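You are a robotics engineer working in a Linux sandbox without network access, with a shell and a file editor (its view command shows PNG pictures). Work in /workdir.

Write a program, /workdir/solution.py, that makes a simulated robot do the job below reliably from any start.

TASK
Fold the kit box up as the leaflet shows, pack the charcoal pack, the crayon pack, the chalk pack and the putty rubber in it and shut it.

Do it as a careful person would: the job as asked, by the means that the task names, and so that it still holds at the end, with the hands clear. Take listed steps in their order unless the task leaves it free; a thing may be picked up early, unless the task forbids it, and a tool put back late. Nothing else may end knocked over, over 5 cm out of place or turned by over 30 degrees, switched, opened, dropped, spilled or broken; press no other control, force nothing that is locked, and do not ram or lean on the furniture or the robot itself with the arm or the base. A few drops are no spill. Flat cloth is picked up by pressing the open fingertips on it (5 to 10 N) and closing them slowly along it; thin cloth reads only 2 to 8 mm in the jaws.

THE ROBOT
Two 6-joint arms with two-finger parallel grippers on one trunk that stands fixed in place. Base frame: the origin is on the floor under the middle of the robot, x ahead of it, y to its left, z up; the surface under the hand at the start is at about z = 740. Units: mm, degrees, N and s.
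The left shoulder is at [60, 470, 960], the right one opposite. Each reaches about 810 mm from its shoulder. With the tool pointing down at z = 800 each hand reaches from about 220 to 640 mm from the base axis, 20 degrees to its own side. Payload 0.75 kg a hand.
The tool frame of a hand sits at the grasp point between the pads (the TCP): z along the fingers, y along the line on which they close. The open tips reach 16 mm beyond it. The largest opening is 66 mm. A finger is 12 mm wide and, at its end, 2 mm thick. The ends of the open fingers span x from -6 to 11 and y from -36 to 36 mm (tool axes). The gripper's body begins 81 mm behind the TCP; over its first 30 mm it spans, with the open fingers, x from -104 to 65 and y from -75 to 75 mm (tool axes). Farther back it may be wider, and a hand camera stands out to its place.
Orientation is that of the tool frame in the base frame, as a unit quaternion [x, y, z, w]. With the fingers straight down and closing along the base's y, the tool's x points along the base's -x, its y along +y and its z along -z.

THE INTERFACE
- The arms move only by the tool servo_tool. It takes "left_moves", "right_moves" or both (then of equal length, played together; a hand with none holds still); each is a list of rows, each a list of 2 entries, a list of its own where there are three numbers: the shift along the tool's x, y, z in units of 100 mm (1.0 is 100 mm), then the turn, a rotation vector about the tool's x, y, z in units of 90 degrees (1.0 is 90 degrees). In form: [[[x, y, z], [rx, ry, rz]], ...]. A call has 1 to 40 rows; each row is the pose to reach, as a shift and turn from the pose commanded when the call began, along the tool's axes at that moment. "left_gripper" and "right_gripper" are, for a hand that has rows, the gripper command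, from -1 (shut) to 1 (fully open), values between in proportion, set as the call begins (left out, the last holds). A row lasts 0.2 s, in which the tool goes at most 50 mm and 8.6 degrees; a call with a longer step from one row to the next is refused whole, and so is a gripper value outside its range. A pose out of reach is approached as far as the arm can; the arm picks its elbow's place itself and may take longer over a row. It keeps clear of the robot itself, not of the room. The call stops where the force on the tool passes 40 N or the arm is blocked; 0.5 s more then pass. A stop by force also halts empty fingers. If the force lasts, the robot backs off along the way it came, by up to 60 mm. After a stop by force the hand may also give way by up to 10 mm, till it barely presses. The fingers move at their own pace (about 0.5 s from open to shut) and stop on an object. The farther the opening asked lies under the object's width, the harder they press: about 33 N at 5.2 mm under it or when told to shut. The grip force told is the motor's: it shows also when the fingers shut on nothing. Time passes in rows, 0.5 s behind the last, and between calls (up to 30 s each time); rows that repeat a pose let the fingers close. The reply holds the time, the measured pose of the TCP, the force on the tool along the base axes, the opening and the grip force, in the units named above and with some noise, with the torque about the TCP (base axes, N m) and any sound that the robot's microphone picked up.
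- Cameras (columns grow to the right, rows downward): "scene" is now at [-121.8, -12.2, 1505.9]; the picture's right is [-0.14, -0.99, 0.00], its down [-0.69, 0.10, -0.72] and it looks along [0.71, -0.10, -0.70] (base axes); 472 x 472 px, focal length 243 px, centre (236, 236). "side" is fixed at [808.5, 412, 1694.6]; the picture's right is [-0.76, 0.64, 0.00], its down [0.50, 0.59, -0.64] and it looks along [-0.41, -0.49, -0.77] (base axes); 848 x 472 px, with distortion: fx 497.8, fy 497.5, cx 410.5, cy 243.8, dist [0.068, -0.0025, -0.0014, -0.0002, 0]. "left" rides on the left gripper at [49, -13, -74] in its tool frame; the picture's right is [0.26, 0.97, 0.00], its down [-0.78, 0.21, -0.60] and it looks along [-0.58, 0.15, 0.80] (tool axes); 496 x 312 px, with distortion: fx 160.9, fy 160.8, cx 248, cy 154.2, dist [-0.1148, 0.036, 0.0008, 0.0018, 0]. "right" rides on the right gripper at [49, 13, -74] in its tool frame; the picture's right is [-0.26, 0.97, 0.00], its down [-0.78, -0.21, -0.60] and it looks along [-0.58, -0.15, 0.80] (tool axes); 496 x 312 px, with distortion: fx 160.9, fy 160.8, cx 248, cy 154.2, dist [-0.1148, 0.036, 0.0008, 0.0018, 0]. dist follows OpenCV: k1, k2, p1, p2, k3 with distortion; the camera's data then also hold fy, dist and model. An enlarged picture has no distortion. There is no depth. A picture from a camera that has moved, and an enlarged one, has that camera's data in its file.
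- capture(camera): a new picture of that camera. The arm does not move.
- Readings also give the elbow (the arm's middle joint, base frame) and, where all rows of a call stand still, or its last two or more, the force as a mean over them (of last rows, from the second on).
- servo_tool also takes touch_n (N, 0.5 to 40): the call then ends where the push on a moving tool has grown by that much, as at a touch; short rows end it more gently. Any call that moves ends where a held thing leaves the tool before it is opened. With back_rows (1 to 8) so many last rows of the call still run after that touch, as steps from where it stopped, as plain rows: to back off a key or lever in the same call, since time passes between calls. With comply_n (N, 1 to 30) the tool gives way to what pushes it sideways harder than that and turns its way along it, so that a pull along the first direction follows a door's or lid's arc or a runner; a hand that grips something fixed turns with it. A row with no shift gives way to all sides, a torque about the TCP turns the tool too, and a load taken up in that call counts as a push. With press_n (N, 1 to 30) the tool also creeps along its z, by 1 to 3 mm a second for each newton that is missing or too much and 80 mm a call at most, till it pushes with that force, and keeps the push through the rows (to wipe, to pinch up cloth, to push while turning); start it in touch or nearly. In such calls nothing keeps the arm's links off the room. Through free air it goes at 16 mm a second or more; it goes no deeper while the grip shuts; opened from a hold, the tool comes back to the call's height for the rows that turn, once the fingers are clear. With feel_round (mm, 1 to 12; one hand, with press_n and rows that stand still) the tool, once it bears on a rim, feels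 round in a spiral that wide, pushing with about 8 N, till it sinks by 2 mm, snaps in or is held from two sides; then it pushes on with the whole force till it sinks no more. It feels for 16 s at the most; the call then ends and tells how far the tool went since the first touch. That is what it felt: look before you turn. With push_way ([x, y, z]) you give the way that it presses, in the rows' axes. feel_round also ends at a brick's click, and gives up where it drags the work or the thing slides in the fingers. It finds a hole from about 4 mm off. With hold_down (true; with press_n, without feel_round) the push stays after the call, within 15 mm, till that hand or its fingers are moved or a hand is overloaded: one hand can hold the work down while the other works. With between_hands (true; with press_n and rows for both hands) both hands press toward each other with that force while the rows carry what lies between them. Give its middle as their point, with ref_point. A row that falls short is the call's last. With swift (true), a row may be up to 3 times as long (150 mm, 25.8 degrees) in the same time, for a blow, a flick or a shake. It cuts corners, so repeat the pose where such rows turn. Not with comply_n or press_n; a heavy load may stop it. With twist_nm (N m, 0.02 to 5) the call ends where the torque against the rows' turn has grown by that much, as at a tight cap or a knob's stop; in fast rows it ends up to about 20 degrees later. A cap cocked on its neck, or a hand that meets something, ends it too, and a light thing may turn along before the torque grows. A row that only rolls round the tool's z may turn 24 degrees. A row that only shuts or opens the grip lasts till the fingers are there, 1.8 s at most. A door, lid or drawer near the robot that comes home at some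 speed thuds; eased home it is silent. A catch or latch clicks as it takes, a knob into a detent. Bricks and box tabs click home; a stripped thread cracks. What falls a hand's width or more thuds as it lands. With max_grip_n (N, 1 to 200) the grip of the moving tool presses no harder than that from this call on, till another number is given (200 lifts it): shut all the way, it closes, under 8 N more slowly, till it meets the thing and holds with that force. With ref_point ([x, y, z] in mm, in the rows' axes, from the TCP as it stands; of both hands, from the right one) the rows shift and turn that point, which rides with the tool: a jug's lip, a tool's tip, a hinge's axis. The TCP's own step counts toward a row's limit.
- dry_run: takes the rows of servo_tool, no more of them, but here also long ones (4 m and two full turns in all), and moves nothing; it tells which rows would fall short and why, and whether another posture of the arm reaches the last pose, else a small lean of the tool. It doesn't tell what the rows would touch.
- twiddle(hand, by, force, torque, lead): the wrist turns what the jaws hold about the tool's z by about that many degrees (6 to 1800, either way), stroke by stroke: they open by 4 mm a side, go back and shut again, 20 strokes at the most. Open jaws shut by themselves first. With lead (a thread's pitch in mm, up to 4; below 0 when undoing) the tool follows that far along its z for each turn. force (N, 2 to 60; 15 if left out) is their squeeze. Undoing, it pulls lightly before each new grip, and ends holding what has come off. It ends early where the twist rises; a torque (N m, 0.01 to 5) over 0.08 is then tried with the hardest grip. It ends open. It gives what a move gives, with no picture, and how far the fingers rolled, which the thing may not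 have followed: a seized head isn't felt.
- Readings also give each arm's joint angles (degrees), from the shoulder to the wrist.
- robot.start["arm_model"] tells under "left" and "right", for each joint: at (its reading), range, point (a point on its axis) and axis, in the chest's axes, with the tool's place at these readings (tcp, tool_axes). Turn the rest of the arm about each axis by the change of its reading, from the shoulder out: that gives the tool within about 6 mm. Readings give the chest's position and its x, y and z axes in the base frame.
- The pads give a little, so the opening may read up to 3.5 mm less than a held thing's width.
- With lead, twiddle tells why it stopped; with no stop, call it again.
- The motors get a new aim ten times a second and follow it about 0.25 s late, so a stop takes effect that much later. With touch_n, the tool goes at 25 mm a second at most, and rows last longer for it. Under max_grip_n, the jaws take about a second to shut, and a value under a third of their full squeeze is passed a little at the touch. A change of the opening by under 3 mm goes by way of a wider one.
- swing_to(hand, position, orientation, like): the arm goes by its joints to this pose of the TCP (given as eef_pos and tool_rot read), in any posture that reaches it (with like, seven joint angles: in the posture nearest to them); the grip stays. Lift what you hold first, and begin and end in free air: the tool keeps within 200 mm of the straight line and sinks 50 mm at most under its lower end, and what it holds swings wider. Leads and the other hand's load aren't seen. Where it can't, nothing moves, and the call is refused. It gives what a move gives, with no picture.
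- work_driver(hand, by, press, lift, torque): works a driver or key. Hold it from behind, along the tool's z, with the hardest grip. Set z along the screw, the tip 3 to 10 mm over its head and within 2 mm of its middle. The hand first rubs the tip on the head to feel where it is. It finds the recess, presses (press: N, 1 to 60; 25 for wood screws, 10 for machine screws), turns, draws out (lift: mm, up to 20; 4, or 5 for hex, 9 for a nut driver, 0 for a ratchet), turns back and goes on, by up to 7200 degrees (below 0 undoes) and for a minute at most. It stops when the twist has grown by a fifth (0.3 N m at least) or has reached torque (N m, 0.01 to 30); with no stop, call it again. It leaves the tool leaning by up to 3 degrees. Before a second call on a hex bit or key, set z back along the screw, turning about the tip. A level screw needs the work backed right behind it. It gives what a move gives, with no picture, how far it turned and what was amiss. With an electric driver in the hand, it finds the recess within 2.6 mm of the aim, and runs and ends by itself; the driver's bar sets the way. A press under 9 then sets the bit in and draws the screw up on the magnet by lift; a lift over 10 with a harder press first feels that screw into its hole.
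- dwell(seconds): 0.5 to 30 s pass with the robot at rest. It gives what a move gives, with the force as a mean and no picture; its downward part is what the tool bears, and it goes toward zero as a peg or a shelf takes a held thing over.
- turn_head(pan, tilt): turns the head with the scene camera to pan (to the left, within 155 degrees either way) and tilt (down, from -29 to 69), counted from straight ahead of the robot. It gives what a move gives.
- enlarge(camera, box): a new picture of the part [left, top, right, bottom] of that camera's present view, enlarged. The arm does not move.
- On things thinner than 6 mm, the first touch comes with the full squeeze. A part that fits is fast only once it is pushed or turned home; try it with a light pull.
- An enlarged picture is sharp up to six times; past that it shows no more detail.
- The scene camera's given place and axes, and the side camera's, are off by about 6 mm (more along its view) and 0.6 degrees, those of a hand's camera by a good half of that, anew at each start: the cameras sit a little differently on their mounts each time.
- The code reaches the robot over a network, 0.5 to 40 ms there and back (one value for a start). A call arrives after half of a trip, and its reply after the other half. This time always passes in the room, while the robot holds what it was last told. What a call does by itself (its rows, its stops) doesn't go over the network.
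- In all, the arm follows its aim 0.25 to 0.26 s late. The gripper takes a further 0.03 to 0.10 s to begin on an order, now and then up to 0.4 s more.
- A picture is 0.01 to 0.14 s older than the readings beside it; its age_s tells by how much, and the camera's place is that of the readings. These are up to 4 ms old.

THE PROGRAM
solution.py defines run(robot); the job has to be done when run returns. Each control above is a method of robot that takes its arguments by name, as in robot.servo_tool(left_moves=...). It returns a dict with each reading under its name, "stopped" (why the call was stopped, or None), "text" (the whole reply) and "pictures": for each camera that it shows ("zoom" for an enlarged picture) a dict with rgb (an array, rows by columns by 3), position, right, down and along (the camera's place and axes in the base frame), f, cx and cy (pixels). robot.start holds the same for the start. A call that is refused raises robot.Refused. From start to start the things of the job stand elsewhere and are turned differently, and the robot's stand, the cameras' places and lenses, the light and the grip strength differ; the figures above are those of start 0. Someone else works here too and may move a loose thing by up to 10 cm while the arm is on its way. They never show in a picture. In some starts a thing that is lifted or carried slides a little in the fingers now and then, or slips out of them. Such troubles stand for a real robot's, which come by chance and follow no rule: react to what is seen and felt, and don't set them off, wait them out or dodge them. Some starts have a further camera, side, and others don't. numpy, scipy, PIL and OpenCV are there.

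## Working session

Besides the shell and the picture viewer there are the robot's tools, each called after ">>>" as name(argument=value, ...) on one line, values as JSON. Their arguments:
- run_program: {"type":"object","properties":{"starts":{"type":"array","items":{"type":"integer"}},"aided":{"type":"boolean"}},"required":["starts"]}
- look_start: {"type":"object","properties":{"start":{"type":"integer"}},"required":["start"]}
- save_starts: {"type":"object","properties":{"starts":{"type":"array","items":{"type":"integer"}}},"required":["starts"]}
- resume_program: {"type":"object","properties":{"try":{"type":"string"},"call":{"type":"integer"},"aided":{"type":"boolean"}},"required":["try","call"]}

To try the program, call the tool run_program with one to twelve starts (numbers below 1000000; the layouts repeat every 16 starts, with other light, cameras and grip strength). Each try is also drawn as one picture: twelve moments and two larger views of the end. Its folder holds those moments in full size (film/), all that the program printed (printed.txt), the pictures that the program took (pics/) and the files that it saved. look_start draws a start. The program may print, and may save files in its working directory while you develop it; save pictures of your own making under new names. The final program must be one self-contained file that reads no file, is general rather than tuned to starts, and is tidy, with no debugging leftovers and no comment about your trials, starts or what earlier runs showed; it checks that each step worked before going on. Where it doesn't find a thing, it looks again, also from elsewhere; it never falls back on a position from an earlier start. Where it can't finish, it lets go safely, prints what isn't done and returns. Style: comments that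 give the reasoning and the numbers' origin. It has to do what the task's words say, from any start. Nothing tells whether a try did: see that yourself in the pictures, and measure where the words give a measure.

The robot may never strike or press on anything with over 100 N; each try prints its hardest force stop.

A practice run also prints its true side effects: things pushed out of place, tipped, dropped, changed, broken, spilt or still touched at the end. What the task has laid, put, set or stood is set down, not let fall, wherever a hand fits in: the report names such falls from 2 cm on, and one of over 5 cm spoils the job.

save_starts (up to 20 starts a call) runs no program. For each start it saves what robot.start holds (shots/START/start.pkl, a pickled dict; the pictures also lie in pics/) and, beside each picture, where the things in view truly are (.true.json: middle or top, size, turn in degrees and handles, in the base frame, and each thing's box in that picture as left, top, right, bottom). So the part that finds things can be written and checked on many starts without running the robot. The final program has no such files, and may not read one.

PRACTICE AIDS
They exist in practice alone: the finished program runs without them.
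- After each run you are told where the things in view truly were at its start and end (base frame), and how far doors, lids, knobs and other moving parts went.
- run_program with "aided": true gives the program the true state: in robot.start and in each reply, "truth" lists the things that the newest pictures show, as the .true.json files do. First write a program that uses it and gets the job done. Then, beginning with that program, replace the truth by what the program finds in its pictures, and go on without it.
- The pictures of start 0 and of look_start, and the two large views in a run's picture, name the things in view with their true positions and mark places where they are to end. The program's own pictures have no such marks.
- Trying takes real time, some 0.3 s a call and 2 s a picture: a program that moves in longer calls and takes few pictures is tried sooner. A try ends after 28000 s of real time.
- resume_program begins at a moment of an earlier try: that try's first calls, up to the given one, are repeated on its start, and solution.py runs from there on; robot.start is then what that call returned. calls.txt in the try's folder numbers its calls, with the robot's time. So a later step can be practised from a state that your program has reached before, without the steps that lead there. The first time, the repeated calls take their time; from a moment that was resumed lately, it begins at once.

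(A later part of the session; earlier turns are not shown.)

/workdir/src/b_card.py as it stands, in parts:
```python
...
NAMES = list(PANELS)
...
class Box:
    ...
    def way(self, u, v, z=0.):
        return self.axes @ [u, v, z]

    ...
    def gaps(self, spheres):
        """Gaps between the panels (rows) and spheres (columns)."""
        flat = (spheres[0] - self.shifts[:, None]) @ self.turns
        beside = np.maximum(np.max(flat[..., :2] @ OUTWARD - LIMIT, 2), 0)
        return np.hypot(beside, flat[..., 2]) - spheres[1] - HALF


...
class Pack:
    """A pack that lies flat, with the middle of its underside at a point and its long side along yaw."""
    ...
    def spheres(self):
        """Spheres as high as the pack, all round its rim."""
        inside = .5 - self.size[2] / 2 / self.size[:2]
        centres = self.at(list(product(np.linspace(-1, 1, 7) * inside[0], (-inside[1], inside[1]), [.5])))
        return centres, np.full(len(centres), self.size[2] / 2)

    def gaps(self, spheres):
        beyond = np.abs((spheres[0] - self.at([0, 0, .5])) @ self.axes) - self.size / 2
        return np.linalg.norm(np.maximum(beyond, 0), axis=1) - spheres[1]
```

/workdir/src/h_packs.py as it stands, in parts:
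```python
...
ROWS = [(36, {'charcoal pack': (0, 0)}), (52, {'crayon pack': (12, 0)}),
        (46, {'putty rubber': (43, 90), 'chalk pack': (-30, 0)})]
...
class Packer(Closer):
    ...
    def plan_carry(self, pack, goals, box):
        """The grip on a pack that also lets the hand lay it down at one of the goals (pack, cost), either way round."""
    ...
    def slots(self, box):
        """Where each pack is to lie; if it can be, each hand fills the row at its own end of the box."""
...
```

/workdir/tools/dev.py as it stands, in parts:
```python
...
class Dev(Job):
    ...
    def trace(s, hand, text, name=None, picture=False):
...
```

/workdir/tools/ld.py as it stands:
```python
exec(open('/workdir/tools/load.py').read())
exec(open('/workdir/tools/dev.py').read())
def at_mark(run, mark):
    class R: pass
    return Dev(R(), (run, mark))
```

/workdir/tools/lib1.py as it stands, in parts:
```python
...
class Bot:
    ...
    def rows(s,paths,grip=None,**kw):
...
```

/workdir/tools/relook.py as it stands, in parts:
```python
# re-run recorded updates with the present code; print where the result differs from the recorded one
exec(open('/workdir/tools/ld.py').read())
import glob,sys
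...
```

View /workdir/pics/m.png

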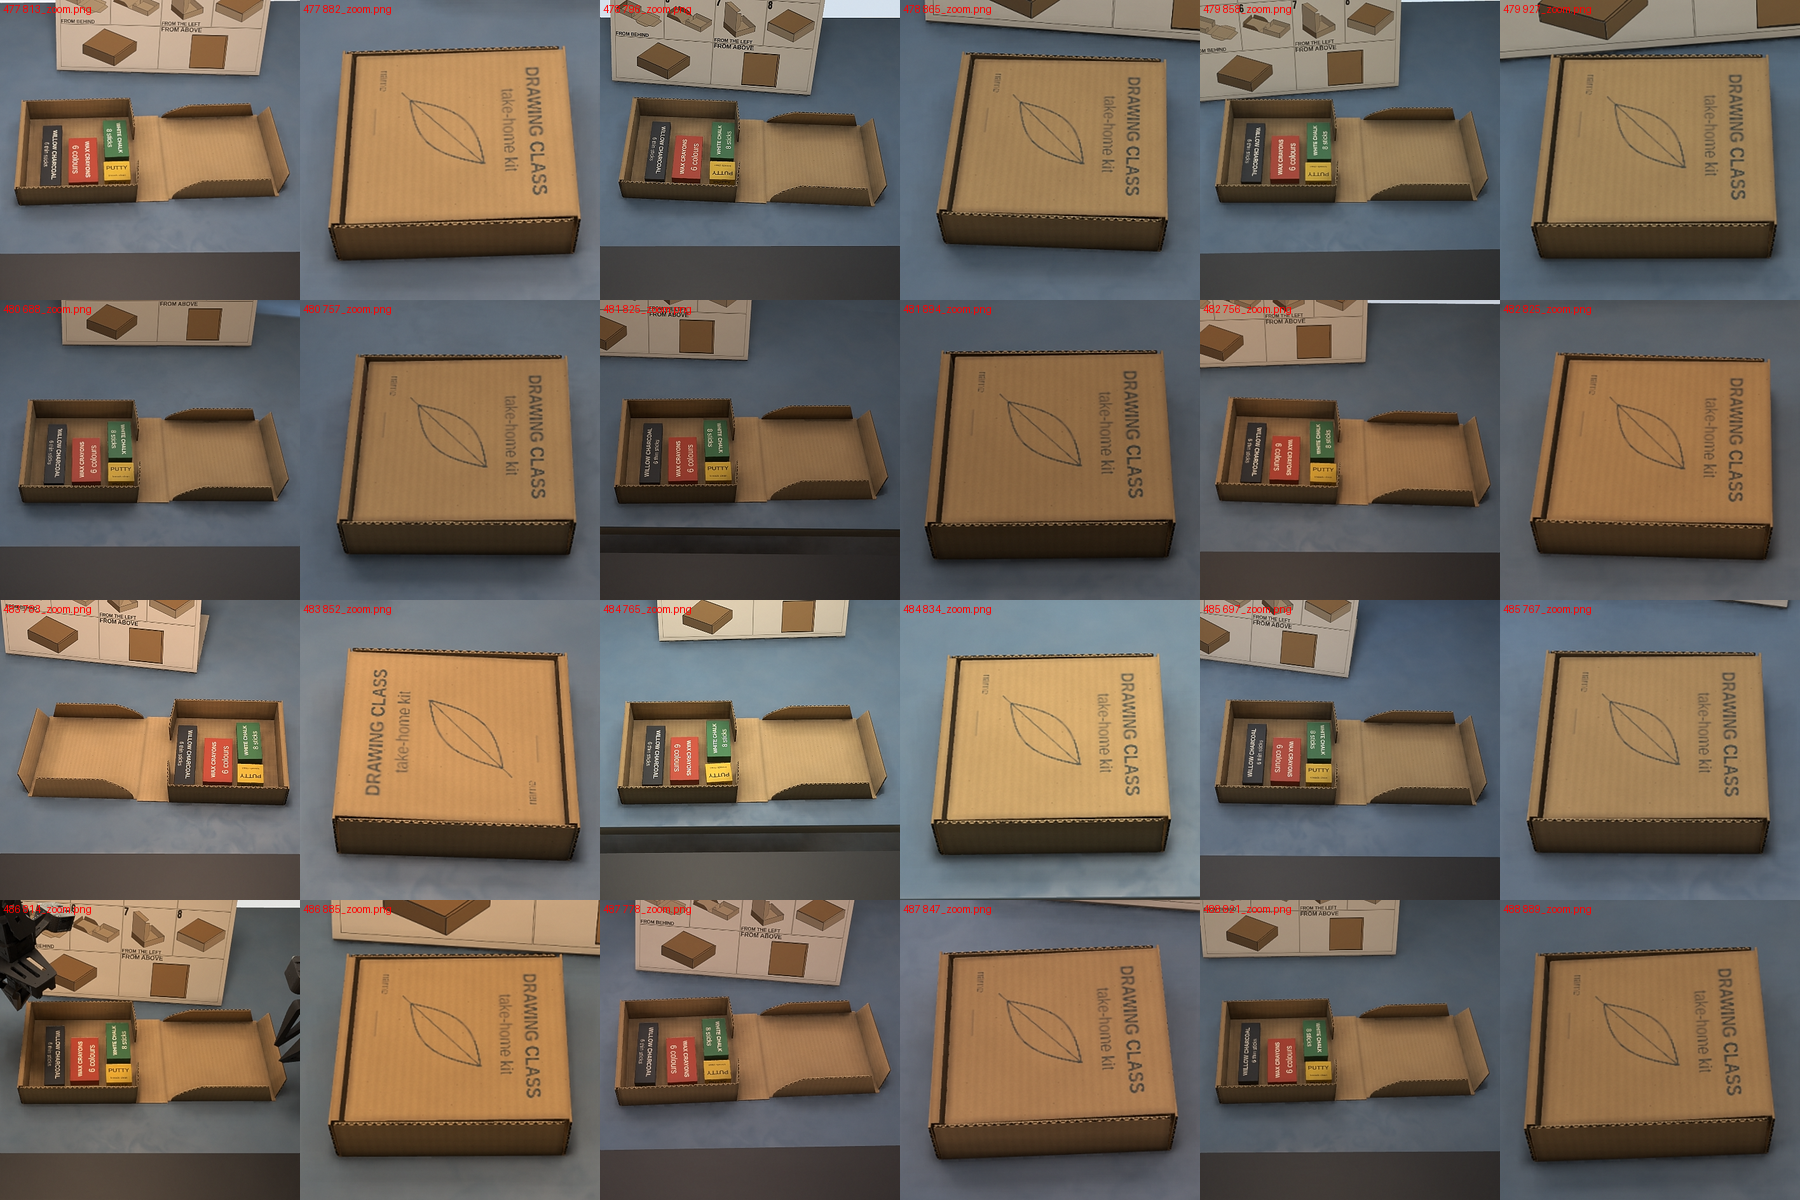

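```bash
cd /workdir; sed -n 1,135p solution.py
```

```text
"""Folds the kit box, packs the four packs in it and shuts it.

The order is the leaflet's: sides, ears, the double front wall, the lid's wings and flap; then the packs and the lid.
After every step a model of the box is fitted to new pictures, and the next step is chosen by the crease angles that
are seen, so that a step that has not worked is done again.

Lengths are in mm, angles in degrees, forces in N.  Positions are true ones in the base frame; the arms' readings
are corrected by a calibration that is made on the flat blank at the beginning.
"""
from collections import Counter, namedtuple
from copy import copy, deepcopy
from functools import partial
from itertools import product

import cv2
import numpy as np
from scipy.spatial.transform import Rotation

TABLE = 740.
PLATE = 185., 838.                                   # x and z of the front edge of the plate that carries the arms
UP = np.array([0., 0., 1.])


class Trouble(Exception):
    """A step did not go as planned.  The hands withdraw and the step is planned anew from a fresh look."""


class NoWay(Trouble):
    """Something stands in a hand's way."""


class NoPlan(Trouble):
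    """The hands cannot do a step where the things are now.  Nothing has moved."""


def unit(v):
    v = np.asarray(v, float)
    return v / np.linalg.norm(v)


def sind(a):
    return np.sin(np.radians(a))


def cosd(a):
    return np.cos(np.radians(a))


def wrap(a, period=360.):
    return (a + period / 2) % period - period / 2


def turn(vector):
    """Rotation matrix of a rotation vector in degrees."""
    return Rotation.from_rotvec(np.radians(vector)).as_matrix()


def turn_of(R):
    return np.degrees(Rotation.from_matrix(R).as_rotvec())


def about_y(a):
    c, s = cosd(a), sind(a)
    return np.array([[c, 0, s], [0, 1, 0], [-s, 0, c]])


def about_z(a):
    c, s = cosd(a), sind(a)
    return np.array([[c, -s, 0], [s, c, 0], [0, 0, 1]])


def tool_frame(z, y):
    """Tool orientation with the fingers along z, closing as nearly along y as they can."""
    z = unit(z)
    y = unit(y - np.dot(y, z) * z)
    return np.column_stack([np.cross(y, z), y, z])


# ---------------------------------------------------------------------------------------------------- the arms
# Link lengths and joint ranges (less a little) are those of robot.start["arm_model"]; the wrist is kept off its
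# straight, singular posture.  "side" is +1 for the left arm and -1 for the right one, whose rolling joints count
# the other way round.
UPPER_ARM = np.array([59.55, 0., 300.])
FOREARM = 300.
WRIST_TO_TCP = 199.7
JOINT_RANGE = np.array([[-172, 172], [-102, 68], [4, 176], [-150, 150], [10, 122], [-168, 168.]])
STIFFNESS = np.array([8., 5.2, 7.5, 1.8, 3.4, 1.])   # N m per degree by which a joint trails its command


def shoulder(side):
    return np.array([60., 470. * side, 960.])


def arm_chain(side, q):
    """TCP, tool orientation, and each joint's axis and a point on it."""
    A = about_z(-side * q[0])
    B = A @ about_y(q[1])
    C = B @ about_y(q[2])
    D = C @ about_z(-side * q[3])
    R = D @ about_y(q[4]) @ about_z(-side * q[5])
    s = shoulder(side)
    elbow = s + B @ UPPER_ARM
    wrist = elbow + FOREARM * C[:, 2]
    axes = np.array([-side * UP, A[:, 1], A[:, 1], -side * C[:, 2], D[:, 1], -side * R[:, 2]])
    return wrist + WRIST_TO_TCP * R[:, 2], R, axes, np.array([s, s, elbow, wrist, wrist, wrist])


def arm_joints(side, p, R):
    """Joint angles for a pose with the wrist bent down, and their margin to the ends of range and reach."""
    w = p - WRIST_TO_TCP * R[:, 2] - shoulder(side)
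    upper, kink = np.linalg.norm(UPPER_ARM), np.degrees(np.arctan2(UPPER_ARM[0], UPPER_ARM[2]))
    reach = np.linalg.norm(w)
    bend = np.degrees(np.arccos(np.clip((reach ** 2 - upper ** 2 - FOREARM ** 2) / (2 * upper * FOREARM), -1, 1)))
    pan = np.degrees(np.arctan2(w[1], w[0]))
    lift = np.degrees(np.arctan2(np.hypot(w[0], w[1]), w[2])
                      - np.arctan2(FOREARM * sind(bend), upper + FOREARM * cosd(bend)))
    M = (about_z(pan) @ about_y(lift + bend)).T @ R
    q = np.r_[-side * pan, lift - kink, bend + kink, np.degrees(
        [-side * np.arctan2(M[1, 2], M[0, 2]), np.arccos(np.clip(M[2, 2], -1, 1)),
         -side * np.arctan2(M[2, 1], -M[2, 0])])]
    # The last 10 mm of reach leave the elbow nearly straight; 3 mm of reach count as a degree.
    return q, min(np.min(q - JOINT_RANGE[:, 0]), np.min(JOINT_RANGE[:, 1] - q), (596 - reach) / 3)


def joint_load(side, q):
    """Degrees by which gravity pulls each joint off its command, and half the play that its friction leaves.

    The factors (degrees per metre of lever) were fitted to readings against commands in free air.
    """
    _, R, axes, at = arm_chain(side, q)
    elbow, wrist = at[2], at[3]
    hand = wrist + 100 * R[:, 2]

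    def lever(i, point):
        d = point - at[i]
```

```bash
cd /workdir; cat src/d_move.py src/e_job.py src/f_fold.py src/h_packs.py src/b_card.py | grep -E '#|"""' | grep -v '^# -----' | sed -E 's/^[^#"]*(#|""")/\1/' | cut -c1-125 | head -330
```

```text
# A true pose of the TCP, with the force that the hand is to exert there.
# A pack in a hand: spheres round it in the tool frame, its width between the pads, and the pose in which it was taken.
"""The pose that brings a fingertip (see fingertip) to a point."""
"""The pose moved by a vector, exerting no force."""
"""Fills in a way (lists of one pose a hand) so that no row shifts or turns more than this, or adds over 6 N."""
"""One arm: what is read of it, where it is meant to be, and the command that brings it there."""
# which side of its friction band each joint was last driven to, -1 to 1
"""Takes the arm's command to be where it stands, as at the start or after a stop."""
"""The command for a true pose, ahead of it by what gravity, friction and the push take off the soft joints."""
"""Whether no joint passes the end of its range from one pose to the next."""
"""The pose itself if the arm gets there with a little to spare, or else one close by."""
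"""The pose from which the hand comes down on the work and to which it withdraws: its tips clear the walls."""
"""Both arms, and what they must keep clear of."""
# a point of its foot, and the way from there into it
# its near, right and left edges
# those that lie where they were last seen, by name
# place and yaw in box axes of those that are in the box
"""Moves a hand along straight lines through the poses, by step mm a row, and returns the last reply."""
"""Like move, but each station of the way holds a pose for each of the hands."""
# the limits for a row
# Card that touches both fingers in passing counts as a held thing to the robot.
"""Least gap from a hand to the table, the robot's plate, the leaflet and what else it is not to touch."""
# The robot checks its commands against the plate, and they lie up to 10 mm beside the hand and 30 below it.
# A fingertip that is to slide on the table must not miss its edge.
"""The leaflet is 420 mm wide and 300 mm high, and leans back by about a quarter of its height."""
"""Least gap from a hand at this pose to anything, the other arm included."""
"""Gaps to the things, to the other arm, and from the fingertips to 14 mm over the table."""
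"""Poses to the goal, evenly by the joints, at this height over the table at least.
"""
"""Goes through free air to a pose, by the lowest way that is clear."""
"""Rows are relative to the last command, so an unknown one is replaced here by an absolute one."""
"""Beside the table's middle and high up, where the hand hides nothing from the scene camera."""
# N with which one hand holds the card down for the other
# opening of a hand that folds with one finger
# A way for one hand to do something: poses to be checked, each with the box as it will be then, and their maker.
"""A crease that is held for 8 s springs back to 0.63 of the angle, less 5 degrees."""
"""Orientations that lean toward the hand's shoulder or swing from there, each with a small cost."""
"""The pose that brings the lowest corner of the shut fingers' end (11 by 4 mm) down on a point."""
"""The pose in which the foremost corner of a fingertip (or of both, if y is 0) pushes a point along the normal."""
"""Fingers that point down and by this angle toward a level direction, and close along it."""
"""The values at a fractional row number."""
"""Chooses hands and postures, and has one hand hold the box while the other works on it."""
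# of the present step; the more, the more another posture is left to chance
"""The plans within reach as (worth, plan, spheres), those with most room to joint limits and things first."""
"""The stroke for one hand and the hold for the other that have most room, also to each other."""
"""Ways to press a shut hand on a panel at one of the spots (u, v, cost), while the box passes these states."""
"""Parks the other hand unless it is well clear of a plan for one hand."""
"""Takes hands to their goals (hand, pose, opening) in the order that is free, or else parks one first."""
"""Brings hands over the poses (hand, pose, opening) at which they are to touch the box."""
"""Moves a hand while the other presses on the card and takes up most of the sideways push."""
"""The force that is read, with up to 15 N of friction in it, has to stay under the robot's 40 N stop."""
"""Brings the holding hand down on the card and the other to the first pose of its stroke."""
"""For each hand the poses in which it slides its end of the box to the goal."""
"""Slides the box to a place by its front wall, for when the packs leave no room for a hand on the base."""
"""Slides the box to a place under one shut hand at each end; fingers hold better on card than card on table."""
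"""Under 15 N from each hand, the card takes about 6 N a hand to slide."""
# the soft arms lag behind
# from crease to free edge
# the tool's tilt and its press on the card in a crack
# A crease is stiff for its first 15 degrees and then gives way at a steady torque, so of several creases in a row
# only the most loaded one bends.  The tables give angles of the front wall, its top and the inner wall.
# with the edge on one finger's pad
# Under one fingertip; with how far from its crease the inner wall is touched, the tool's tilt, and the push.  The top
# has to press the ears down, and takes more load than the inner crease only as long as the tip is close to that.
"""Whether the front wall is up; unless the inner wall is down behind it, it springs back to about 50 degrees."""
"""Whether the front wall has been rolled, and has sprung open with some 55 degrees left in each crease."""
"""Places along a crease at which to take its panel, with their costs."""
"""Ways to hold the box down while a panel at one of its ends is folded, and the panels that they touch."""
# the packs may cover the base by now
"""The tool is tilted about the inner fingertip, which stands 11 mm inside the crease."""
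"""Gives a flat panel a first bend, after which its edge stays high enough for a fingertip to get under it.
"""
# one tip on the card, the other on the table
# The outer tip first runs along the table against the edge, which puts the inner one right whatever the error.
# a stretched arm loses much of it to friction
# The load passes to the inner tip while the fingers close slowly, so that the outer one bites low on the edge.
# the pad leans out by 4 degrees
"""The fingertip reaches 13 mm past the edge, and pushes along the panel and across it."""
# The other hand presses on the neighbouring panel, clear of where this one comes down.
"""Bends a panel on over with the pad of one finger, so far that it springs back to the wanted angle."""
# the crease creeps; the arm gives way by about 1 mm a newton
# their feet were pressed on the front and back walls
"""A high push would tip the side wall in, and the ear's foot would catch in the next crease."""
# The fingers have to come down behind the ear without touching it.
"""Pushes an ear round its upright crease with the shut fingers, tips first."""
"""A push on a neighbour moves a crease within its play of some 8 degrees."""
"""The shut fingers meet the top edge 13 mm behind their end, where they are some 14 mm thick."""
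"""Draws an ear that is bent backward in by its top edge; from behind it, the hand would be out of reach."""
# The finger's back slopes by 22 degrees, and meets the wall's top edge 15 mm over the tip.
"""Pushes both sides upright at once.  A crease has some 8 degrees of play, which folding the ears takes up
"""
# up along the lower finger's pad
"""Pose with the inner wall's edge on the lower finger's pad, and the box as it is then."""
# The tip reaches 14 mm past the edge or to the table, along the wall once that is steeper than the pad.
"""Lifts the front wall by the inner wall's edge, so far that both fingers can then get behind it."""
# the flat card is hard to a push along it
"""The fingers straddle the front wall, leaning in so that the inner one touches with its tip at v."""
"""Pose and box with the lower fingertip on the front wall, and the upper one over the inner wall."""
"""A wall that stands has been rolled before and is only seated again."""
"""Pose, box and opening with the upper tip on the inner wall and the lower behind the front wall."""
# Once the inner wall is level, the push on it no longer holds the front wall up.
"""Raises the front wall, and rolls its top and the inner wall over the ears till the tabs are home."""
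# a push on the bent inner wall would jam it on the ears
"""The tabs scrape the base from 21 degrees on, and only a pinch at the wall's foot gets them over their slots.
"""
"""Presses on the front wall's top with both fingertips, which takes the tabs through their slots."""
# Where the blank and the low-leaning hands pass while it is folded, with its front toward +y: x and y from, to.
# The rows of packs lie across the box, 11 mm apart for a fingertip, and keep clear of the wings (|u| < 79).  For each
# row its width, and for each pack in it its middle toward the robot and its yaw.  The rubber is gripped along its row,
# so it goes in first, and lies near the robot, where the hand need not lean over the ears.
"""The pose that is to the pack at the goal as this one is to the pack here."""
"""Looks for a pack with the scene camera, and then with the hands', also where the plate or the box hide it."""
"""The grip on a pack that also lets the hand lay it down at one of the goals (pack, cost), either way round."""
# In the box, the fingers have most room in the middle, between the ears.
"""Enters where the hand's camera shows a pack to be, near where it is thought to be."""
"""Picks a pack up and lays it down at one of the goals."""
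# Length and width of the nearly square rubber are easily mistaken, and either will do.
"""Goes slowly down to a pose (after a way, if given), and makes sure that nothing has held the hand up."""
"""The pads give by up to 3.5 mm."""
"""Poses that end over the goal and rise only where something is in the way; none if there is no such way."""
# A row spans three poses, so each is as high as its three neighbours on either side have to be.
"""Carries the load and lays it down at a pose.  It is kept low, so that it comes to no harm if it slips."""
# in the box, well below the walls' top
"""How far a pack reaches into the work zone, or into the way by which the box is to slide to a goal."""
"""The free spots on the table (pack, cost) that are most out of the way, near the pack and easy to reach."""
"""Moves a pack to a free spot; one that no hand can grip is slid toward the middle of a hand's range."""
"""Slides a pack under the shut fingertips, by the shift that is given for the hand that does it."""
"""Where each pack is to lie; if it can be, each hand fills the row at its own end of the box."""
# The first row leaves room for a finger behind the front wall.
"""Counts a pack as stowed if it lies clear of where the wings and the flap come down."""
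# Box axes: the origin lies on the table under the middle of the base, v runs toward the lid, u across.
# The outlines were measured on pictures of the flat blank.
# half the card's thickness
# name: (panel that it hangs on, a point of its crease, way from the crease to its free edge, outline)
"""Points every 5 mm round all panels: their panel's number, flat position and outward direction."""
"""Outward directions and distances of the sides of an outline's hull, repeated to make eight of them."""
# the points on edges that run along the blank
"""The blank at some place with its creases at some angles (0 flat, 90 as in the shut box)."""
# For each panel, rotation and shift from flat box coordinates to the base frame.
"""The box as it is, slid by a share of the way to another place."""
"""Where the point of a panel now is that lies at (u, v), z over the card's middle, in the flat blank."""
"""A point of the crease, the way in which the panel runs when flat, and the way in which it folds."""
"""The edge points with their outward directions and their panels' normals."""
"""For each ray, the multiple of its length at which it first meets a panel (infinite if it meets none)."""
"""Gaps between the panels (rows) and spheres (columns)."""
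"""A pack that lies flat, with the middle of its underside at a point and its long side along yaw."""
"""Points given in shares of length and width (from the middle) and of height."""
"""Spheres as high as the pack, all round its rim."""
```

```bash
cd /workdir; cat src/h_packs.py; grep -n "PACKS" src/b_card.py; sed -n '/^PANELS/,/^NAMES/p' src/b_card.py
```

```text
# ---------------------------------------------------------------------------------------------------- packing
# Where the blank and the low-leaning hands pass while it is folded, with its front toward +y: x and y from, to.
WORK_ZONE = np.array([(190, 635, -390, 270), (275, 560, 270, 350), (335, 505, 350, 390)])
# The rows of packs lie across the box, 11 mm apart for a fingertip, and keep clear of the wings (|u| < 79).  For each
# row its width, and for each pack in it its middle toward the robot and its yaw.  The rubber is gripped along its row,
# so it goes in first, and lies near the robot, where the hand need not lean over the ears.
ROWS = [(36, {'charcoal pack': (0, 0)}), (52, {'crayon pack': (12, 0)}),
        (46, {'putty rubber': (43, 90), 'chalk pack': (-30, 0)})]


def carried(pose, pack, goal):
    """The pose that is to the pack at the goal as this one is to the pack here."""
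    R = goal.axes @ pack.axes.T
    return Pose(goal.origin + R @ (pose.p - pack.origin), R @ pose.R)


class Packer(Closer):

    def seek(self, name):
        """Looks for a pack with the scene camera, and then with the hands', also where the plate or the box hide it."""
        self.overview()
        box = self.known.box
        spots = [(hand, np.array([x, y * hand.side, TABLE])) for x, y in
                 ((215, 420), (215, 200), (560, 480), (600, 200), (380, 560), (300, 50)) for hand in self.hands]
        for hand, spot in spots + [(hand, box.at(0, 0)) for hand in self.hands]:
            if name in self.packs:
                return
            self.park(self.other(hand))
            for pose in self.viewpoints(hand, [spot], 1):
                self.travel(hand, pose, OPEN, height=85)
                self.note_packs(self.picture(hand.name), [name])
        if name not in self.packs:
            raise Trouble('the %s is not to be seen' % name)

    def plan_carry(self, pack, goals, box):
        """The grip on a pack that also lets the hand lay it down at one of the goals (pack, cost), either way round."""
        plans, leans = [], (0, 10, -10, 20, -20, 32, -32)
        for hand, axis, flip, lean, off in product(self.hands, (1, 0), (1, -1), leans, (0, .18, -.18)):
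            tip = pack.origin + off * pack.size[1 - axis] * pack.axes[:, 1 - axis] + (4 + 5.5 * abs(sind(lean))) * UP
            take = tip_at(tip, tool_frame(-UP, flip * pack.axes[:, axis]) @ about_y(lean))
            if pack.size[axis] < OPEN - 10 and hand.margin(take) > 0:
                # In the box, the fingers have most room in the middle, between the ears.
                more = abs(lean) / 5 + 10 * abs(off)
                plans += [Plan(hand, [(take, box), (put, box)], pack.size[axis] + 6,
                               cost + more + self.in_box(put.p) * abs(box.local(put.p)[0]) / 5, laid)
                          for goal, cost in goals for laid in (goal, Pack(goal.name, goal.origin, goal.yaw + 180))
                          for put in [carried(take, pack, laid)]]
        return self.best(plans, [pack.name, 'base', 'lid', *(FRONT if box.angles['front'] < 8 else ())])

    def measure(self, hand, pack):
        """Enters where the hand's camera shows a pack to be, near where it is thought to be."""
        view = self.picture(hand.name)
        found = fit_pack(view, view.pose(self.known.state), pack, self.known.box)
        if found is None:
            self.packs.pop(pack.name, None)
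            raise Trouble('the %s is not where it was' % pack.name)
        self.packs[pack.name] = found
        return found

    def carry(self, name, goals):
        """Picks a pack up and lays it down at one of the goals."""
        for _ in range(3):
            pack = self.packs[name]
            plan = self.plan_carry(pack, goals, self.known.box)
            hand, take = plan.hand, plan.stations[0][0]
            self.make_room(plan)
            self.bring([(hand, hand.backed(take), OPEN)])
            found = self.measure(hand, pack)
            take = carried(take, pack, Pack(name, found.origin, pack.yaw + wrap(found.yaw - pack.yaw, 180)))
            if np.linalg.norm(found.origin - pack.origin) < 12 and abs(wrap(found.yaw - pack.yaw, 180)) < 12:
                break
        else:
            raise Trouble('the %s does not stay where it is' % name)
        width = plan.opening - 6
        wide = max([opening for opening in np.minimum(width + np.array([12, 18, 26]), OPEN)
                    if self.room(hand.spheres(take, opening), touched=[name, 'base', 'lid']) > 0], default=plan.opening)
        self.move(hand, [shifted(take, 25 * UP)], wide)
        self.lower(hand, take)
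        self.move(hand, [take] * 7, 0, max_grip_n=20)
        self.trace(hand, 'gripped ' + name)
        # Length and width of the nearly square rubber are easily mistaken, and either will do.
        width = min((size for size in pack.size[:2] if abs(size - width) < 10),
                    key=lambda size: abs(size - 1.5 - hand.width))
        centres, radii = self.packs.pop(name).spheres()
        hand.load = Load(((centres - take.p) @ take.R, radii), width, take)
        self.set_down(hand, plan.stations[1][0])
        self.measure(hand, plan.make)

    def lower(self, hand, pose, way=()):
        """Goes slowly down to a pose (after a way, if given), and makes sure that nothing has held the hand up."""
        down = [row[0] for row in in_rows([way[-1] if way else hand.aim], [[pose]] * 2, 10, 7.5)]
        self.move(hand, [*way, *down], step=45)
        if hand.now.p[2] > pose.p[2] + 7:
            raise Trouble('the %s hand has met something' % hand.name)

    def check_load(self, hand):
        """The pads give by up to 3.5 mm."""
        if not -6 < hand.width - hand.load.width < 4:
            raise Trouble('the pack is not in the %s hand' % hand.name)

    def low_way(self, hand, goal):
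        """Poses that end over the goal and rise only where something is in the way; none if there is no such way."""
        poses = [row[0] for row in in_rows([hand.aim], [[pose] for pose in self.route(hand, goal, 0, 0)], 15, 2.5)]
        poses = [shifted(pose, (min(hand.aim.p[2], goal.p[2]) - pose.p[2]) * UP) for pose in poses]
        rises = [next((rise for rise in range(0, 120, 6) if self.clearance(hand, shifted(pose, rise * UP)) > 14), 120)
                 for pose in poses]
        # A row spans three poses, so each is as high as its three neighbours on either side have to be.
        way = [shifted(pose, max(rises[max(i - 3, 0):i + 4]) * UP) for i, pose in enumerate(poses)]
        if max(rises) < 120 and min(map(hand.margin, way)) > 0:
            return way[::3] + way[-1:] * 3
        return []

    def set_down(self, hand, put):
        """Carries the load and lays it down at a pose.  It is kept low, so that it comes to no harm if it slips."""
        self.check_load(hand)
        self.move(hand, [shifted(hand.aim, max(0, hand.load.taken.p[2] + 24 - hand.aim.p[2]) * UP)], step=14)
        self.check_load(hand)
        over = shifted(put, (36 if self.in_box(put.p) else 24) * UP)         # in the box, well below the walls' top
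        way = self.low_way(hand, over)
        if not way:
            self.move(hand, [hand.backed(shifted(hand.aim, -24 * UP))], step=14)
            self.bring([(hand, hand.backed(put), None)])
        self.lower(hand, over, way)
        self.check_load(hand)
        self.lower(hand, shifted(put, 6 * UP))
        self.move(hand, [put._replace(push=-2 * UP)] * 2, step=3)
        self.trace(hand, 'laid')
        self.release(hand)

    def release(self, hand):
        hand.load = None
        self.move(hand, [shifted(hand.aim, 0)] * 3, hand.width + 9, max_grip_n=200)
        self.move(hand, [shifted(hand.aim, 22 * UP), hand.backed(hand.aim)], step=14)
        self.move(hand, [hand.aim], OPEN)

    def in_box(self, point):
        return self.known.box.angles['side+'] > 45 and np.all(np.abs(self.known.box.local(point)[:2]) < 100)

    def intrusion(self, pack, goal):
        """How far a pack reaches into the work zone, or into the way by which the box is to slide to a goal."""
        box, (x, y, _) = self.known.box, pack.spheres()[0].T[..., None]
        y, (x0, x1, y0, y1) = y * np.sign(goal.way(0, -1)[1]), WORK_ZONE.T
        return max(np.max(np.min([x - x0, x1 - x, y - y0, y1 - y], 0)) + 9,
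                   30 - min(np.min(box.toward(goal, k).gaps(pack.spheres())) for k in np.linspace(0, 1, 7)))

    def free_spots(self, name, goal):
        """The free spots on the table (pack, cost) that are most out of the way, near the pack and easy to reach."""
        here, (near, right, left), found = self.packs[name], self.table, []
        for x, y, yaw in product(range(260, 631, 37), range(-620, 621, 20), (0, 90)):
            pack = Pack(name, (x, y, TABLE), yaw)
            spheres, corners = pack.spheres(), pack.corners()
            if (abs(y) > 280 and corners[:, 0].min() > max(near + 15, 225) and self.leaflet_gap(spheres) > 45
                    and right + 15 < corners[:, 1].min() and corners[:, 1].max() < left - 15
                    and all(np.min(other.gaps(spheres)) > 35 for other in self.packs.values() if other is not here)
                    and np.min(self.known.box.gaps(spheres)) > 30):
                reach = np.linalg.norm((pack.origin - shoulder(np.sign(y)))[:2])
                found.append((pack, max(self.intrusion(pack, goal), -15) / 2 + max(abs(reach - 400) - 110, 0) / 10
                              + np.linalg.norm(pack.origin - here.origin) / 80 + 30 * (y * here.origin[1] < 0)))
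        return sorted(found, key=lambda spot: spot[1])[:10]

    def set_aside(self, name, goal):
        """Moves a pack to a free spot; one that no hand can grip is slid toward the middle of a hand's range."""
        spots, origin = self.free_spots(name, goal), self.packs[name].origin
        try:
            self.carry(name, spots)
        except NoPlan:
            self.slide(name, [70 * unit([400, 450 * hand.side, origin[2]] - origin) for hand in self.hands])

    def slide(self, name, shifts):
        """Slides a pack under the shut fingertips, by the shift that is given for the hand that does it."""
        top, box = self.packs[name].at([0, 0, 1]), self.known.box
        plan = self.best([Plan(hand, [(shut_tip(top + k * shift, R), box) for k in (0, 1)], 0, cost)
                          for hand, shift in zip(self.hands, shifts)
                          for R, cost in leaning(hand, top, (0, 20, 35, 50), (0, 30, -30))], [name])
        hand, (start, end) = plan.hand, [pose for pose, _ in plan.stations]
        self.make_room(plan)
        self.bring([(hand, hand.backed(start), 0)])
        self.move(hand, [shifted(start, 8 * UP), start._replace(push=-8 * UP), end._replace(push=-8 * UP)], step=12)
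        self.move(hand, [end, hand.backed(end)])
        del self.packs[name]

    def slots(self, box):
        """Where each pack is to lie; if it can be, each hand fills the row at its own end of the box."""
        if not self.stowed:
            charcoal, chalk = (box.local(self.packs[name].origin)[1] for name in ('charcoal pack', 'chalk pack'))
            self.rows = ROWS if charcoal < chalk else ROWS[::-1]
        # The first row leaves room for a finger behind the front wall.
        slots, v, near = {}, -64, -np.sign(box.way(1, 0)[0])
        for width, row in self.rows:
            slots.update({name: Pack(name, box.at(near * u, v + width / 2, CARD_TOP), box.yaw + yaw)
                          for name, (u, yaw) in row.items()})
            v += width + 11
        return slots

    def stow(self, name):
        self.stowed.pop(name, None)
        self.carry(name, [(self.slots(self.known.box)[name], 0)])
        self.enter(self.packs[name])

    def enter(self, pack):
        """Counts a pack as stowed if it lies clear of where the wings and the flap come down."""
        box = self.known.box
        u, v, _ = box.local(pack.corners()).T
        if np.all((np.abs(u) < 79) & (v > -80) & (v < 102)):
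            self.stowed[pack.name] = box.local(pack.origin), pack.yaw - box.yaw
138:PACKS = {'charcoal pack': (135, 36, 18), 'crayon pack': (98, 52, 17), 'chalk pack': (86, 44, 20),
146:        self.name, self.size = name, np.array(PACKS[name], float)
PANELS = {
    'base': (None, None, None, both_halves([(96.5, -101.5), (96.5, 101.5)])),
    'side+': ('base', (96.5, 0), (1, 0), SIDE),
    'side-': ('base', (-96.5, 0), (-1, 0), mirrored(SIDE)),
    'front ear+': ('side+', (124, -98.2), (0, -1), FRONT_EAR),
    'front ear-': ('side-', (-124, -98.2), (0, -1), mirrored(FRONT_EAR)),
    'back ear+': ('side+', (124, 98.2), (0, 1), BACK_EAR),
    'back ear-': ('side-', (-124, 98.2), (0, 1), mirrored(BACK_EAR)),
    'front': ('base', (0, -101.5), (0, -1), both_halves([(97.9, -154.6), (97.9, -101.5)])),
    'top': ('front', (0, -154.6), (0, -1), both_halves([(93.7, -161.4), (93.7, -154.6)])),
    'inner': ('top', (0, -161.4), (0, -1), both_halves(
        [(34.6, -213), (36.8, -216), (68.4, -216), (70.3, -213), (90.5, -213), (93.7, -161.4)])),
    'back': ('base', (0, 101.5), (0, 1), both_halves([(96.5, 101.5), (96.5, 154.6)])),
    'lid': ('back', (0, 154.6), (0, 1), both_halves([(91.9, 154.6), (91.9, 347.6)])),
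    'wing+': ('lid', (91.9, 266), (1, 0), WING),
    'wing-': ('lid', (-91.9, 266), (-1, 0), mirrored(WING)),
    'flap': ('lid', (0, 347.6), (0, 1), both_halves([(86.5, 347.6), (75.5, 392.6)])),
}
NAMES = list(PANELS)
```

```bash
cd /workdir; sed -n '/def ranked/,/def best_pair/p;/def rated/,/def best_pair/p' src/e_job.py | head -50; sed -n '/    def room/,/def leaflet_gap/p;/    def clearance/,/def route/p' src/d_move.py; sed -n '/^def hand_spheres/,/^class /p' src/a_geom.py | head -40; sed -n 138,170p src/b_card.py; grep -h "char u" runs/0{79,80}_*/trace.txt | cut -c1-140
```

```text
    def ranked(self, plans, touched):
        """The plans within reach as (worth, plan, spheres), those with most room to joint limits and things first."""
        found = []
        for plan in plans:
            hand, (poses, boxes) = plan.hand, zip(*plan.stations)
            if all(hand.margin(pose) > 0 for pose in poses):
                spheres = [hand.spheres(pose, plan.opening) for pose in poses]
                room = min(self.room(each, box, touched) for each, box in zip(spheres, boxes))
                if room > -4 and hand.can_follow([hand.backed(poses[0]), *poses, hand.backed(poses[-1])]):
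                    worth = min(*map(hand.margin, poses), 10) + min(room, 15) - plan.cost
                    found.append((worth + self.dice.normal(0, min(self.failures, 3)), plan, spheres))
        if not found:
            raise NoPlan('no hand can get there')
        return sorted(found, key=lambda entry: -entry[0])

    def best(self, plans, touched=()):
        return self.ranked(plans, touched)[0][1]

    def best_pair(self, strokes, touched, holds, pressed):
    def room(self, spheres, box=None, touched=()):
        """Least gap from a hand to the table, the robot's plate, the leaflet and what else it is not to touch."""
        centres, radii = spheres
        fingers = 2 * len(FINGER)
        # The robot checks its commands against the plate, and they lie up to 10 mm beside the hand and 30 below it.
        gaps = [np.min(centres[fingers:, 2] - radii[fingers:]) - TABLE,
                np.min(np.maximum(centres[:, 0] - PLATE[0] - 10, centres[:, 2] - PLATE[1] - 30) - radii)]
        gaps += [np.min(pack.gaps(spheres)) for name, pack in self.packs.items() if name not in touched]
        # A fingertip that is to slide on the table must not miss its edge.
        gaps += [tip[0] - self.table[0] - 8 for tip in centres[:fingers:len(FINGER)] if tip[2] < TABLE + 12]
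        if self.box_found:
            card = (box or self.known.box).gaps(spheres)
            card[[name in touched for name in NAMES], :fingers] = np.inf
            gaps.append(np.min(card))
        return min(*gaps, self.leaflet_gap(spheres))

    def leaflet_gap(self, spheres):
    def clearance(self, hand, pose, opening=None):
        """Least gap from a hand at this pose to anything, the other arm included."""
        spheres = hand.spheres(pose, opening)
        return min(self.room(spheres), gap_between(spheres, self.other(hand).spheres()))

    def clearances(self, hand, pose, opening):
        """Gaps to the things, to the other arm, and from the fingertips to 14 mm over the table."""
        spheres = hand.spheres(pose, opening)
        return np.array([self.room(spheres), gap_between(spheres, self.other(hand).spheres()), pose.p[2] - TABLE - 30])

    def route(self, hand, goal, height, aside):
def hand_spheres(side, p, R, opening):
    """Centres and radii of spheres that cover the gripper (the interface gives its size) and the forearm."""
    y = opening / 2
    parts = np.array([[0, s * (y + d), z, r] for s in (1, -1) for d, z, r in FINGER]
                     + [[0, 50, -100, 27], [0, -50, -100, 27], [0, 0, -108, 38], [48, 0, -82, 22], [-76, 0, -108, 32],
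                        [-42, 0, -118, 30], [0, 0, -155, 42], [0, 0, -200, 40]], float)
    at = arm_chain(side, arm_joints(side, p, R)[0])[3]
    forearm = [at[3] + (at[2] - at[3]) * k for k in (.2, .4, .6, .8, 1)]
    return np.vstack([p + parts[:, :3] @ R.T, forearm]), np.r_[parts[:, 3], [38] * 5]


def gap_between(a, b):
    """Gap between the spheres of two arms, less the 18 mm that the robot itself keeps between them."""
    return np.min(np.linalg.norm(a[0][:, None] - b[0], axis=2) - a[1][:, None] - b[1]) - 18
PACKS = {'charcoal pack': (135, 36, 18), 'crayon pack': (98, 52, 17), 'chalk pack': (86, 44, 20),
         'putty rubber': (46, 40, 18)}


class Pack:
    """A pack that lies flat, with the middle of its underside at a point and its long side along yaw."""

    def __init__(self, name, origin, yaw):
        self.name, self.size = name, np.array(PACKS[name], float)
        self.origin, self.yaw, self.axes = np.array(origin, float), yaw, about_z(yaw)

    def at(self, shares):
        """Points given in shares of length and width (from the middle) and of height."""
        return self.origin + (np.array(shares) * self.size) @ self.axes.T

    def corners(self):
        return self.at(list(product((-.5, .5), (-.5, .5), (0, 1))))

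    def spheres(self):
        """Spheres as high as the pack, all round its rim."""
        inside = .5 - self.size[2] / 2 / self.size[:2]
        centres = self.at(list(product(np.linspace(-1, 1, 7) * inside[0], (-inside[1], inside[1]), [.5])))
        return centres, np.full(len(centres), self.size[2] / 2)

    def gaps(self, spheres):
        beyond = np.abs((spheres[0] - self.at([0, 0, .5])) @ self.axes) - self.size / 2
        return np.linalg.norm(np.maximum(beyond, 0), axis=1) - spheres[1]
   char u-65..71 v-67..-29 err 2 -0 True   cray u-36..62 v-18..34 err 1 -0 True   chal u-75..12 v48..93 err 1 1 True   putt u23..65 v44..92 
   char u-69..67 v-66..-28 err 1 -0 True   cray u-38..60 v-15..39 err 0 -2 True   chal u-76..10 v52..96 err -2 -1 True   putt u24..64 v49..9
   char u-72..63 v57..95 err -3 -1 True   cray u-66..32 v-7..45 err -2 0 True   chal u-13..74 v-64..-17 err -2 0 True   putt u-64..-23 v-67.
   char u-63..73 v-72..-32 err 2 -0 True   cray u-36..63 v-19..35 err 1 -1 True   chal u-71..15 v49..93 err -3 6 True   putt u25..65 v46..92
   char u-68..68 v-65..-27 err 3 -0 True   cray u-38..60 v-16..36 err 0 -1 True   chal u-74..12 v51..95 err 3 0 True   putt u24..64 v51..97 
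   char u-71..64 v-63..-27 err 2 -1 True   cray u-36..62 v-17..35 err 1 0 True   chal u-73..14 v49..95 err -6 -0 True   putt u25..65 v48..94
   char u-66..69 v-65..-29 err 2 1 True   cray u-34..65 v-16..37 err 2 -0 True   chal u-68..19 v48..94 err -7 0 True   putt u26..66 v50..96 
   char u-68..67 v-67..-31 err 3 0 True   cray u-32..66 v-17..35 err 3 -1 True   chal u-70..17 v49..94 err -8 0 True   putt u25..65 v55..101
   char u-69..67 v-68..-30 err 3 -1 True   cray u-35..64 v-17..36 err 1 -1 True   chal u-74..13 v49..95 err -3 1 True   putt u24..64 v53..99
   char u-67..69 v-68..-30 err 3 -1 True   cray u-36..62 v-16..36 err 2 -2 True   chal u-75..11 v50..94 err -8 1 False   putt u24..64 v48..9
   char u-66..70 v-68..-30 err 1 -1 True   cray u-35..64 v-19..35 err 1 -1 True   chal u-67..20 v49..94 err 1 2 True   putt u25..65 v48..94 
   char u-64..72 v-69..-31 err 2 0 True   cray u-38..61 v-20..34 err 1 -0 True   chal u-69..17 v48..92 err -8 -1 True   putt u26..66 v47..93
   char u-68..68 v-64..-28 err 1 -0 True   cray u-36..62 v-17..35 err 0 0 True   chal u-73..13 v47..91 err -4 -0 True   putt u25..65 v48..94
   char u-68..68 v-71..-31 True   cray u-34..64 v-20..34 True   chal u-73..13 v45..91 True   putt u23..63 v45..91 True
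   char u-64..71 v-66..-30 True   cray u-33..67 v-22..33 True   chal u-73..14 v47..92 True   putt u23..67 v44..93 True
   char u-66..70 v-70..-32 True   cray u-40..58 v-17..35 True   chal u-69..17 v47..91 True   putt u24..65 v43..90 True
   char u-66..69 v-65..-29 True   cray u-31..67 v-17..37 True   chal u-68..18 v51..95 True   putt u25..65 v50..96 True
   char u-67..68 v-65..-27 True   cray u-38..60 v-19..33 True   chal u-69..17 v47..91 True   putt u24..64 v44..90 True
   char u-67..68 v-66..-30 True   cray u-38..61 v-17..36 True   chal u-72..14 v52..96 True   putt u23..64 v48..95 True
   char u-71..64 v56..92 True   cray u-64..34 v-10..42 True   chal u-13..75 v-64..-17 True   putt u-65..-24 v-67..-20 True
   char u-64..72 v-75..-31 True   cray u-33..65 v-20..34 True   chal u-73..13 v49..93 True   putt u24..64 v47..93 True
   char u-68..67 v-65..-27 True   cray u-31..68 v-20..33 True   chal u-70..17 v47..93 True   putt u22..65 v50..99 True
   char u-67..69 v-66..-28 True   cray u-34..64 v-21..31 True   chal u-78..8 v45..91 False   putt u25..65 v47..93 True
   char u-67..69 v-66..-28 True   cray u-34..64 v-21..31 True   chal u-72..14 v46..92 True   putt u25..65 v47..93 True
   char u-67..68 v-66..-30 True   cray u-34..64 v-19..35 True   chal u-73..13 v48..92 True   putt u22..62 v45..91 True
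   char u-66..70 v-66..-28 True   cray u-34..64 v-21..31 True   chal u-74..14 v46..93 True   putt u26..66 v50..96 True
```

```bash
cd /workdir; export OMP_NUM_THREADS=1 OPENBLAS_NUM_THREADS=1; cp -r src old/src_081; grep -n "^FINGER" -B2 -A2 src/a_geom.py; cat > /tmp/slot.py <<'E'
exec(open('/workdir/tools/ld.py').read())
import re,glob
for run in sorted(glob.glob('/workdir/runs/080_*'))[::2]+['/workdir/runs/080_start467']:
    tr=open(run+'/trace.txt').read()
    m=int(re.findall(r'== (\d+) .* pack the putty',tr)[0]); d=at_mark(os.path.basename(run),m); d.failures=0
    box=d.known.box; out=run[-3:]
    for U in (43,46,48):
        ROWS[2][1]['putty rubber']=(U,90); d.rows=ROWS if d.rows[0][0]==36 else ROWS[::-1]
        S=d.slots(box)
        for n in ('charcoal pack','crayon pack'): d.packs[n]=S[n]
        near=-np.sign(box.way(1,0)[0]); out+=f' || U{U}'
        for off in (0,3,6,9):
            d.packs['chalk pack']=Pack('chalk pack',S['chalk pack'].origin+off*near*box.way(1,0),box.yaw)
            try:
                p=d.plan_carry(d.packs['putty rubber'],[(S['putty rubber'],0)],box); put=p.stations[1][0]
                sp=p.hand.spheres(put,p.opening); card=box.gaps(sp).min(1); card[NAMES.index('base')]=99
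                out+=f" [{off}: {'u' if abs(put.R[:,1]@box.way(1,0))>.7 else 'v'} lean {np.degrees(np.arccos(-put.R[2,2])):.0f} c{d.packs['chalk pack'].gaps(sp).min():.0f} w{card.min():.0f}]"
            except NoPlan: out+=f' [{off}: none]'
    print(out,flush=True)
E
python /tmp/slot.py
```

```text
146-
147-
148:FINGER = ((2, 10, 6), (4, -8, 12), (8, -35, 19), (12, -65, 25))     # spheres: outward of the pad, along z, radius
149-
150-
461 || U43 [0: u lean 0 c-3 w1] [3: u lean 10 c-4 w1] [6: v lean 20 c1 w-2] [9: v lean 20 c-1 w-2] || U46 [0: u lean 0 c-2 w-2] [3: u lean 0 c-3 w-2] [6: u lean 10 c-4 w-2] [9: none] || U48 [0: u lean 0 c-1 w-4] [3: u lean 0 c-3 w-4] [6: u lean 0 c-4 w-4] [9: none]
463 || U43 [0: u lean 0 c-3 w2] [3: u lean 10 c-4 w2] [6: v lean 20 c1 w-2] [9: v lean 20 c-1 w-2] || U46 [0: u lean 0 c-2 w-1] [3: u lean 0 c-3 w-1] [6: none] [9: none] || U48 [0: u lean 0 c-1 w-3] [3: u lean 0 c-3 w-3] [6: u lean 0 c-4 w-3] [9: none]
465 || U43 [0: u lean 0 c-3 w1] [3: v lean 20 c2 w-3] [6: v lean 20 c1 w-3] [9: v lean 20 c-1 w-3] || U46 [0: u lean 0 c-2 w-2] [3: u lean 0 c-3 w-2] [6: u lean 10 c-4 w-2] [9: none] || U48 [0: u lean 0 c-1 w-4] [3: u lean 0 c-3 w-4] [6: u lean 0 c-4 w-4] [9: none]
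467 || U43 [0: v lean 0 c18 w0] [3: v lean 0 c15 w0] [6: v lean 0 c12 w0] [9: v lean 0 c10 w0] || U46 [0: v lean 0 c21 w0] [3: v lean 0 c18 w0] [6: v lean 0 c15 w0] [9: v lean 0 c12 w0] || U48 [0: v lean 0 c22 w0] [3: v lean 0 c20 w0] [6: v lean 0 c17 w0] [9: v lean 0 c14 w0]
473 || U43 [0: u lean 0 c-3 w2] [3: u lean 10 c-4 w2] [6: v lean 20 c1 w-2] [9: v lean 20 c-1 w-2] || U46 [0: u lean 0 c-2 w-1] [3: u lean 0 c-3 w-1] [6: u lean 10 c-4 w-1] [9: none] || U48 [0: u lean 0 c-1 w-3] [3: u lean 0 c-3 w-3] [6: u lean 0 c-4 w-3] [9: none]
475 || U43 [0: u lean 0 c-3 w2] [3: u lean 10 c-4 w2] [6: v lean 20 c1 w-2] [9: v lean 20 c-1 w-2] || U46 [0: u lean 0 c-2 w-1] [3: u lean 0 c-3 w-1] [6: u lean 10 c-4 w-1] [9: none] || U48 [0: u lean 0 c-1 w-3] [3: u lean 0 c-3 w-3] [6: u lean 0 c-4 w-3] [9: none]
467 || U43 [0: v lean 0 c18 w0] [3: v lean 0 c15 w0] [6: v lean 0 c12 w0] [9: v lean 0 c10 w0] || U46 [0: v lean 0 c21 w0] [3: v lean 0 c18 w0] [6: v lean 0 c15 w0] [9: v lean 0 c12 w0] || U48 [0: v lean 0 c22 w0] [3: v lean 0 c20 w0] [6: v lean 0 c17 w0] [9: v lean 0 c14 w0]
```

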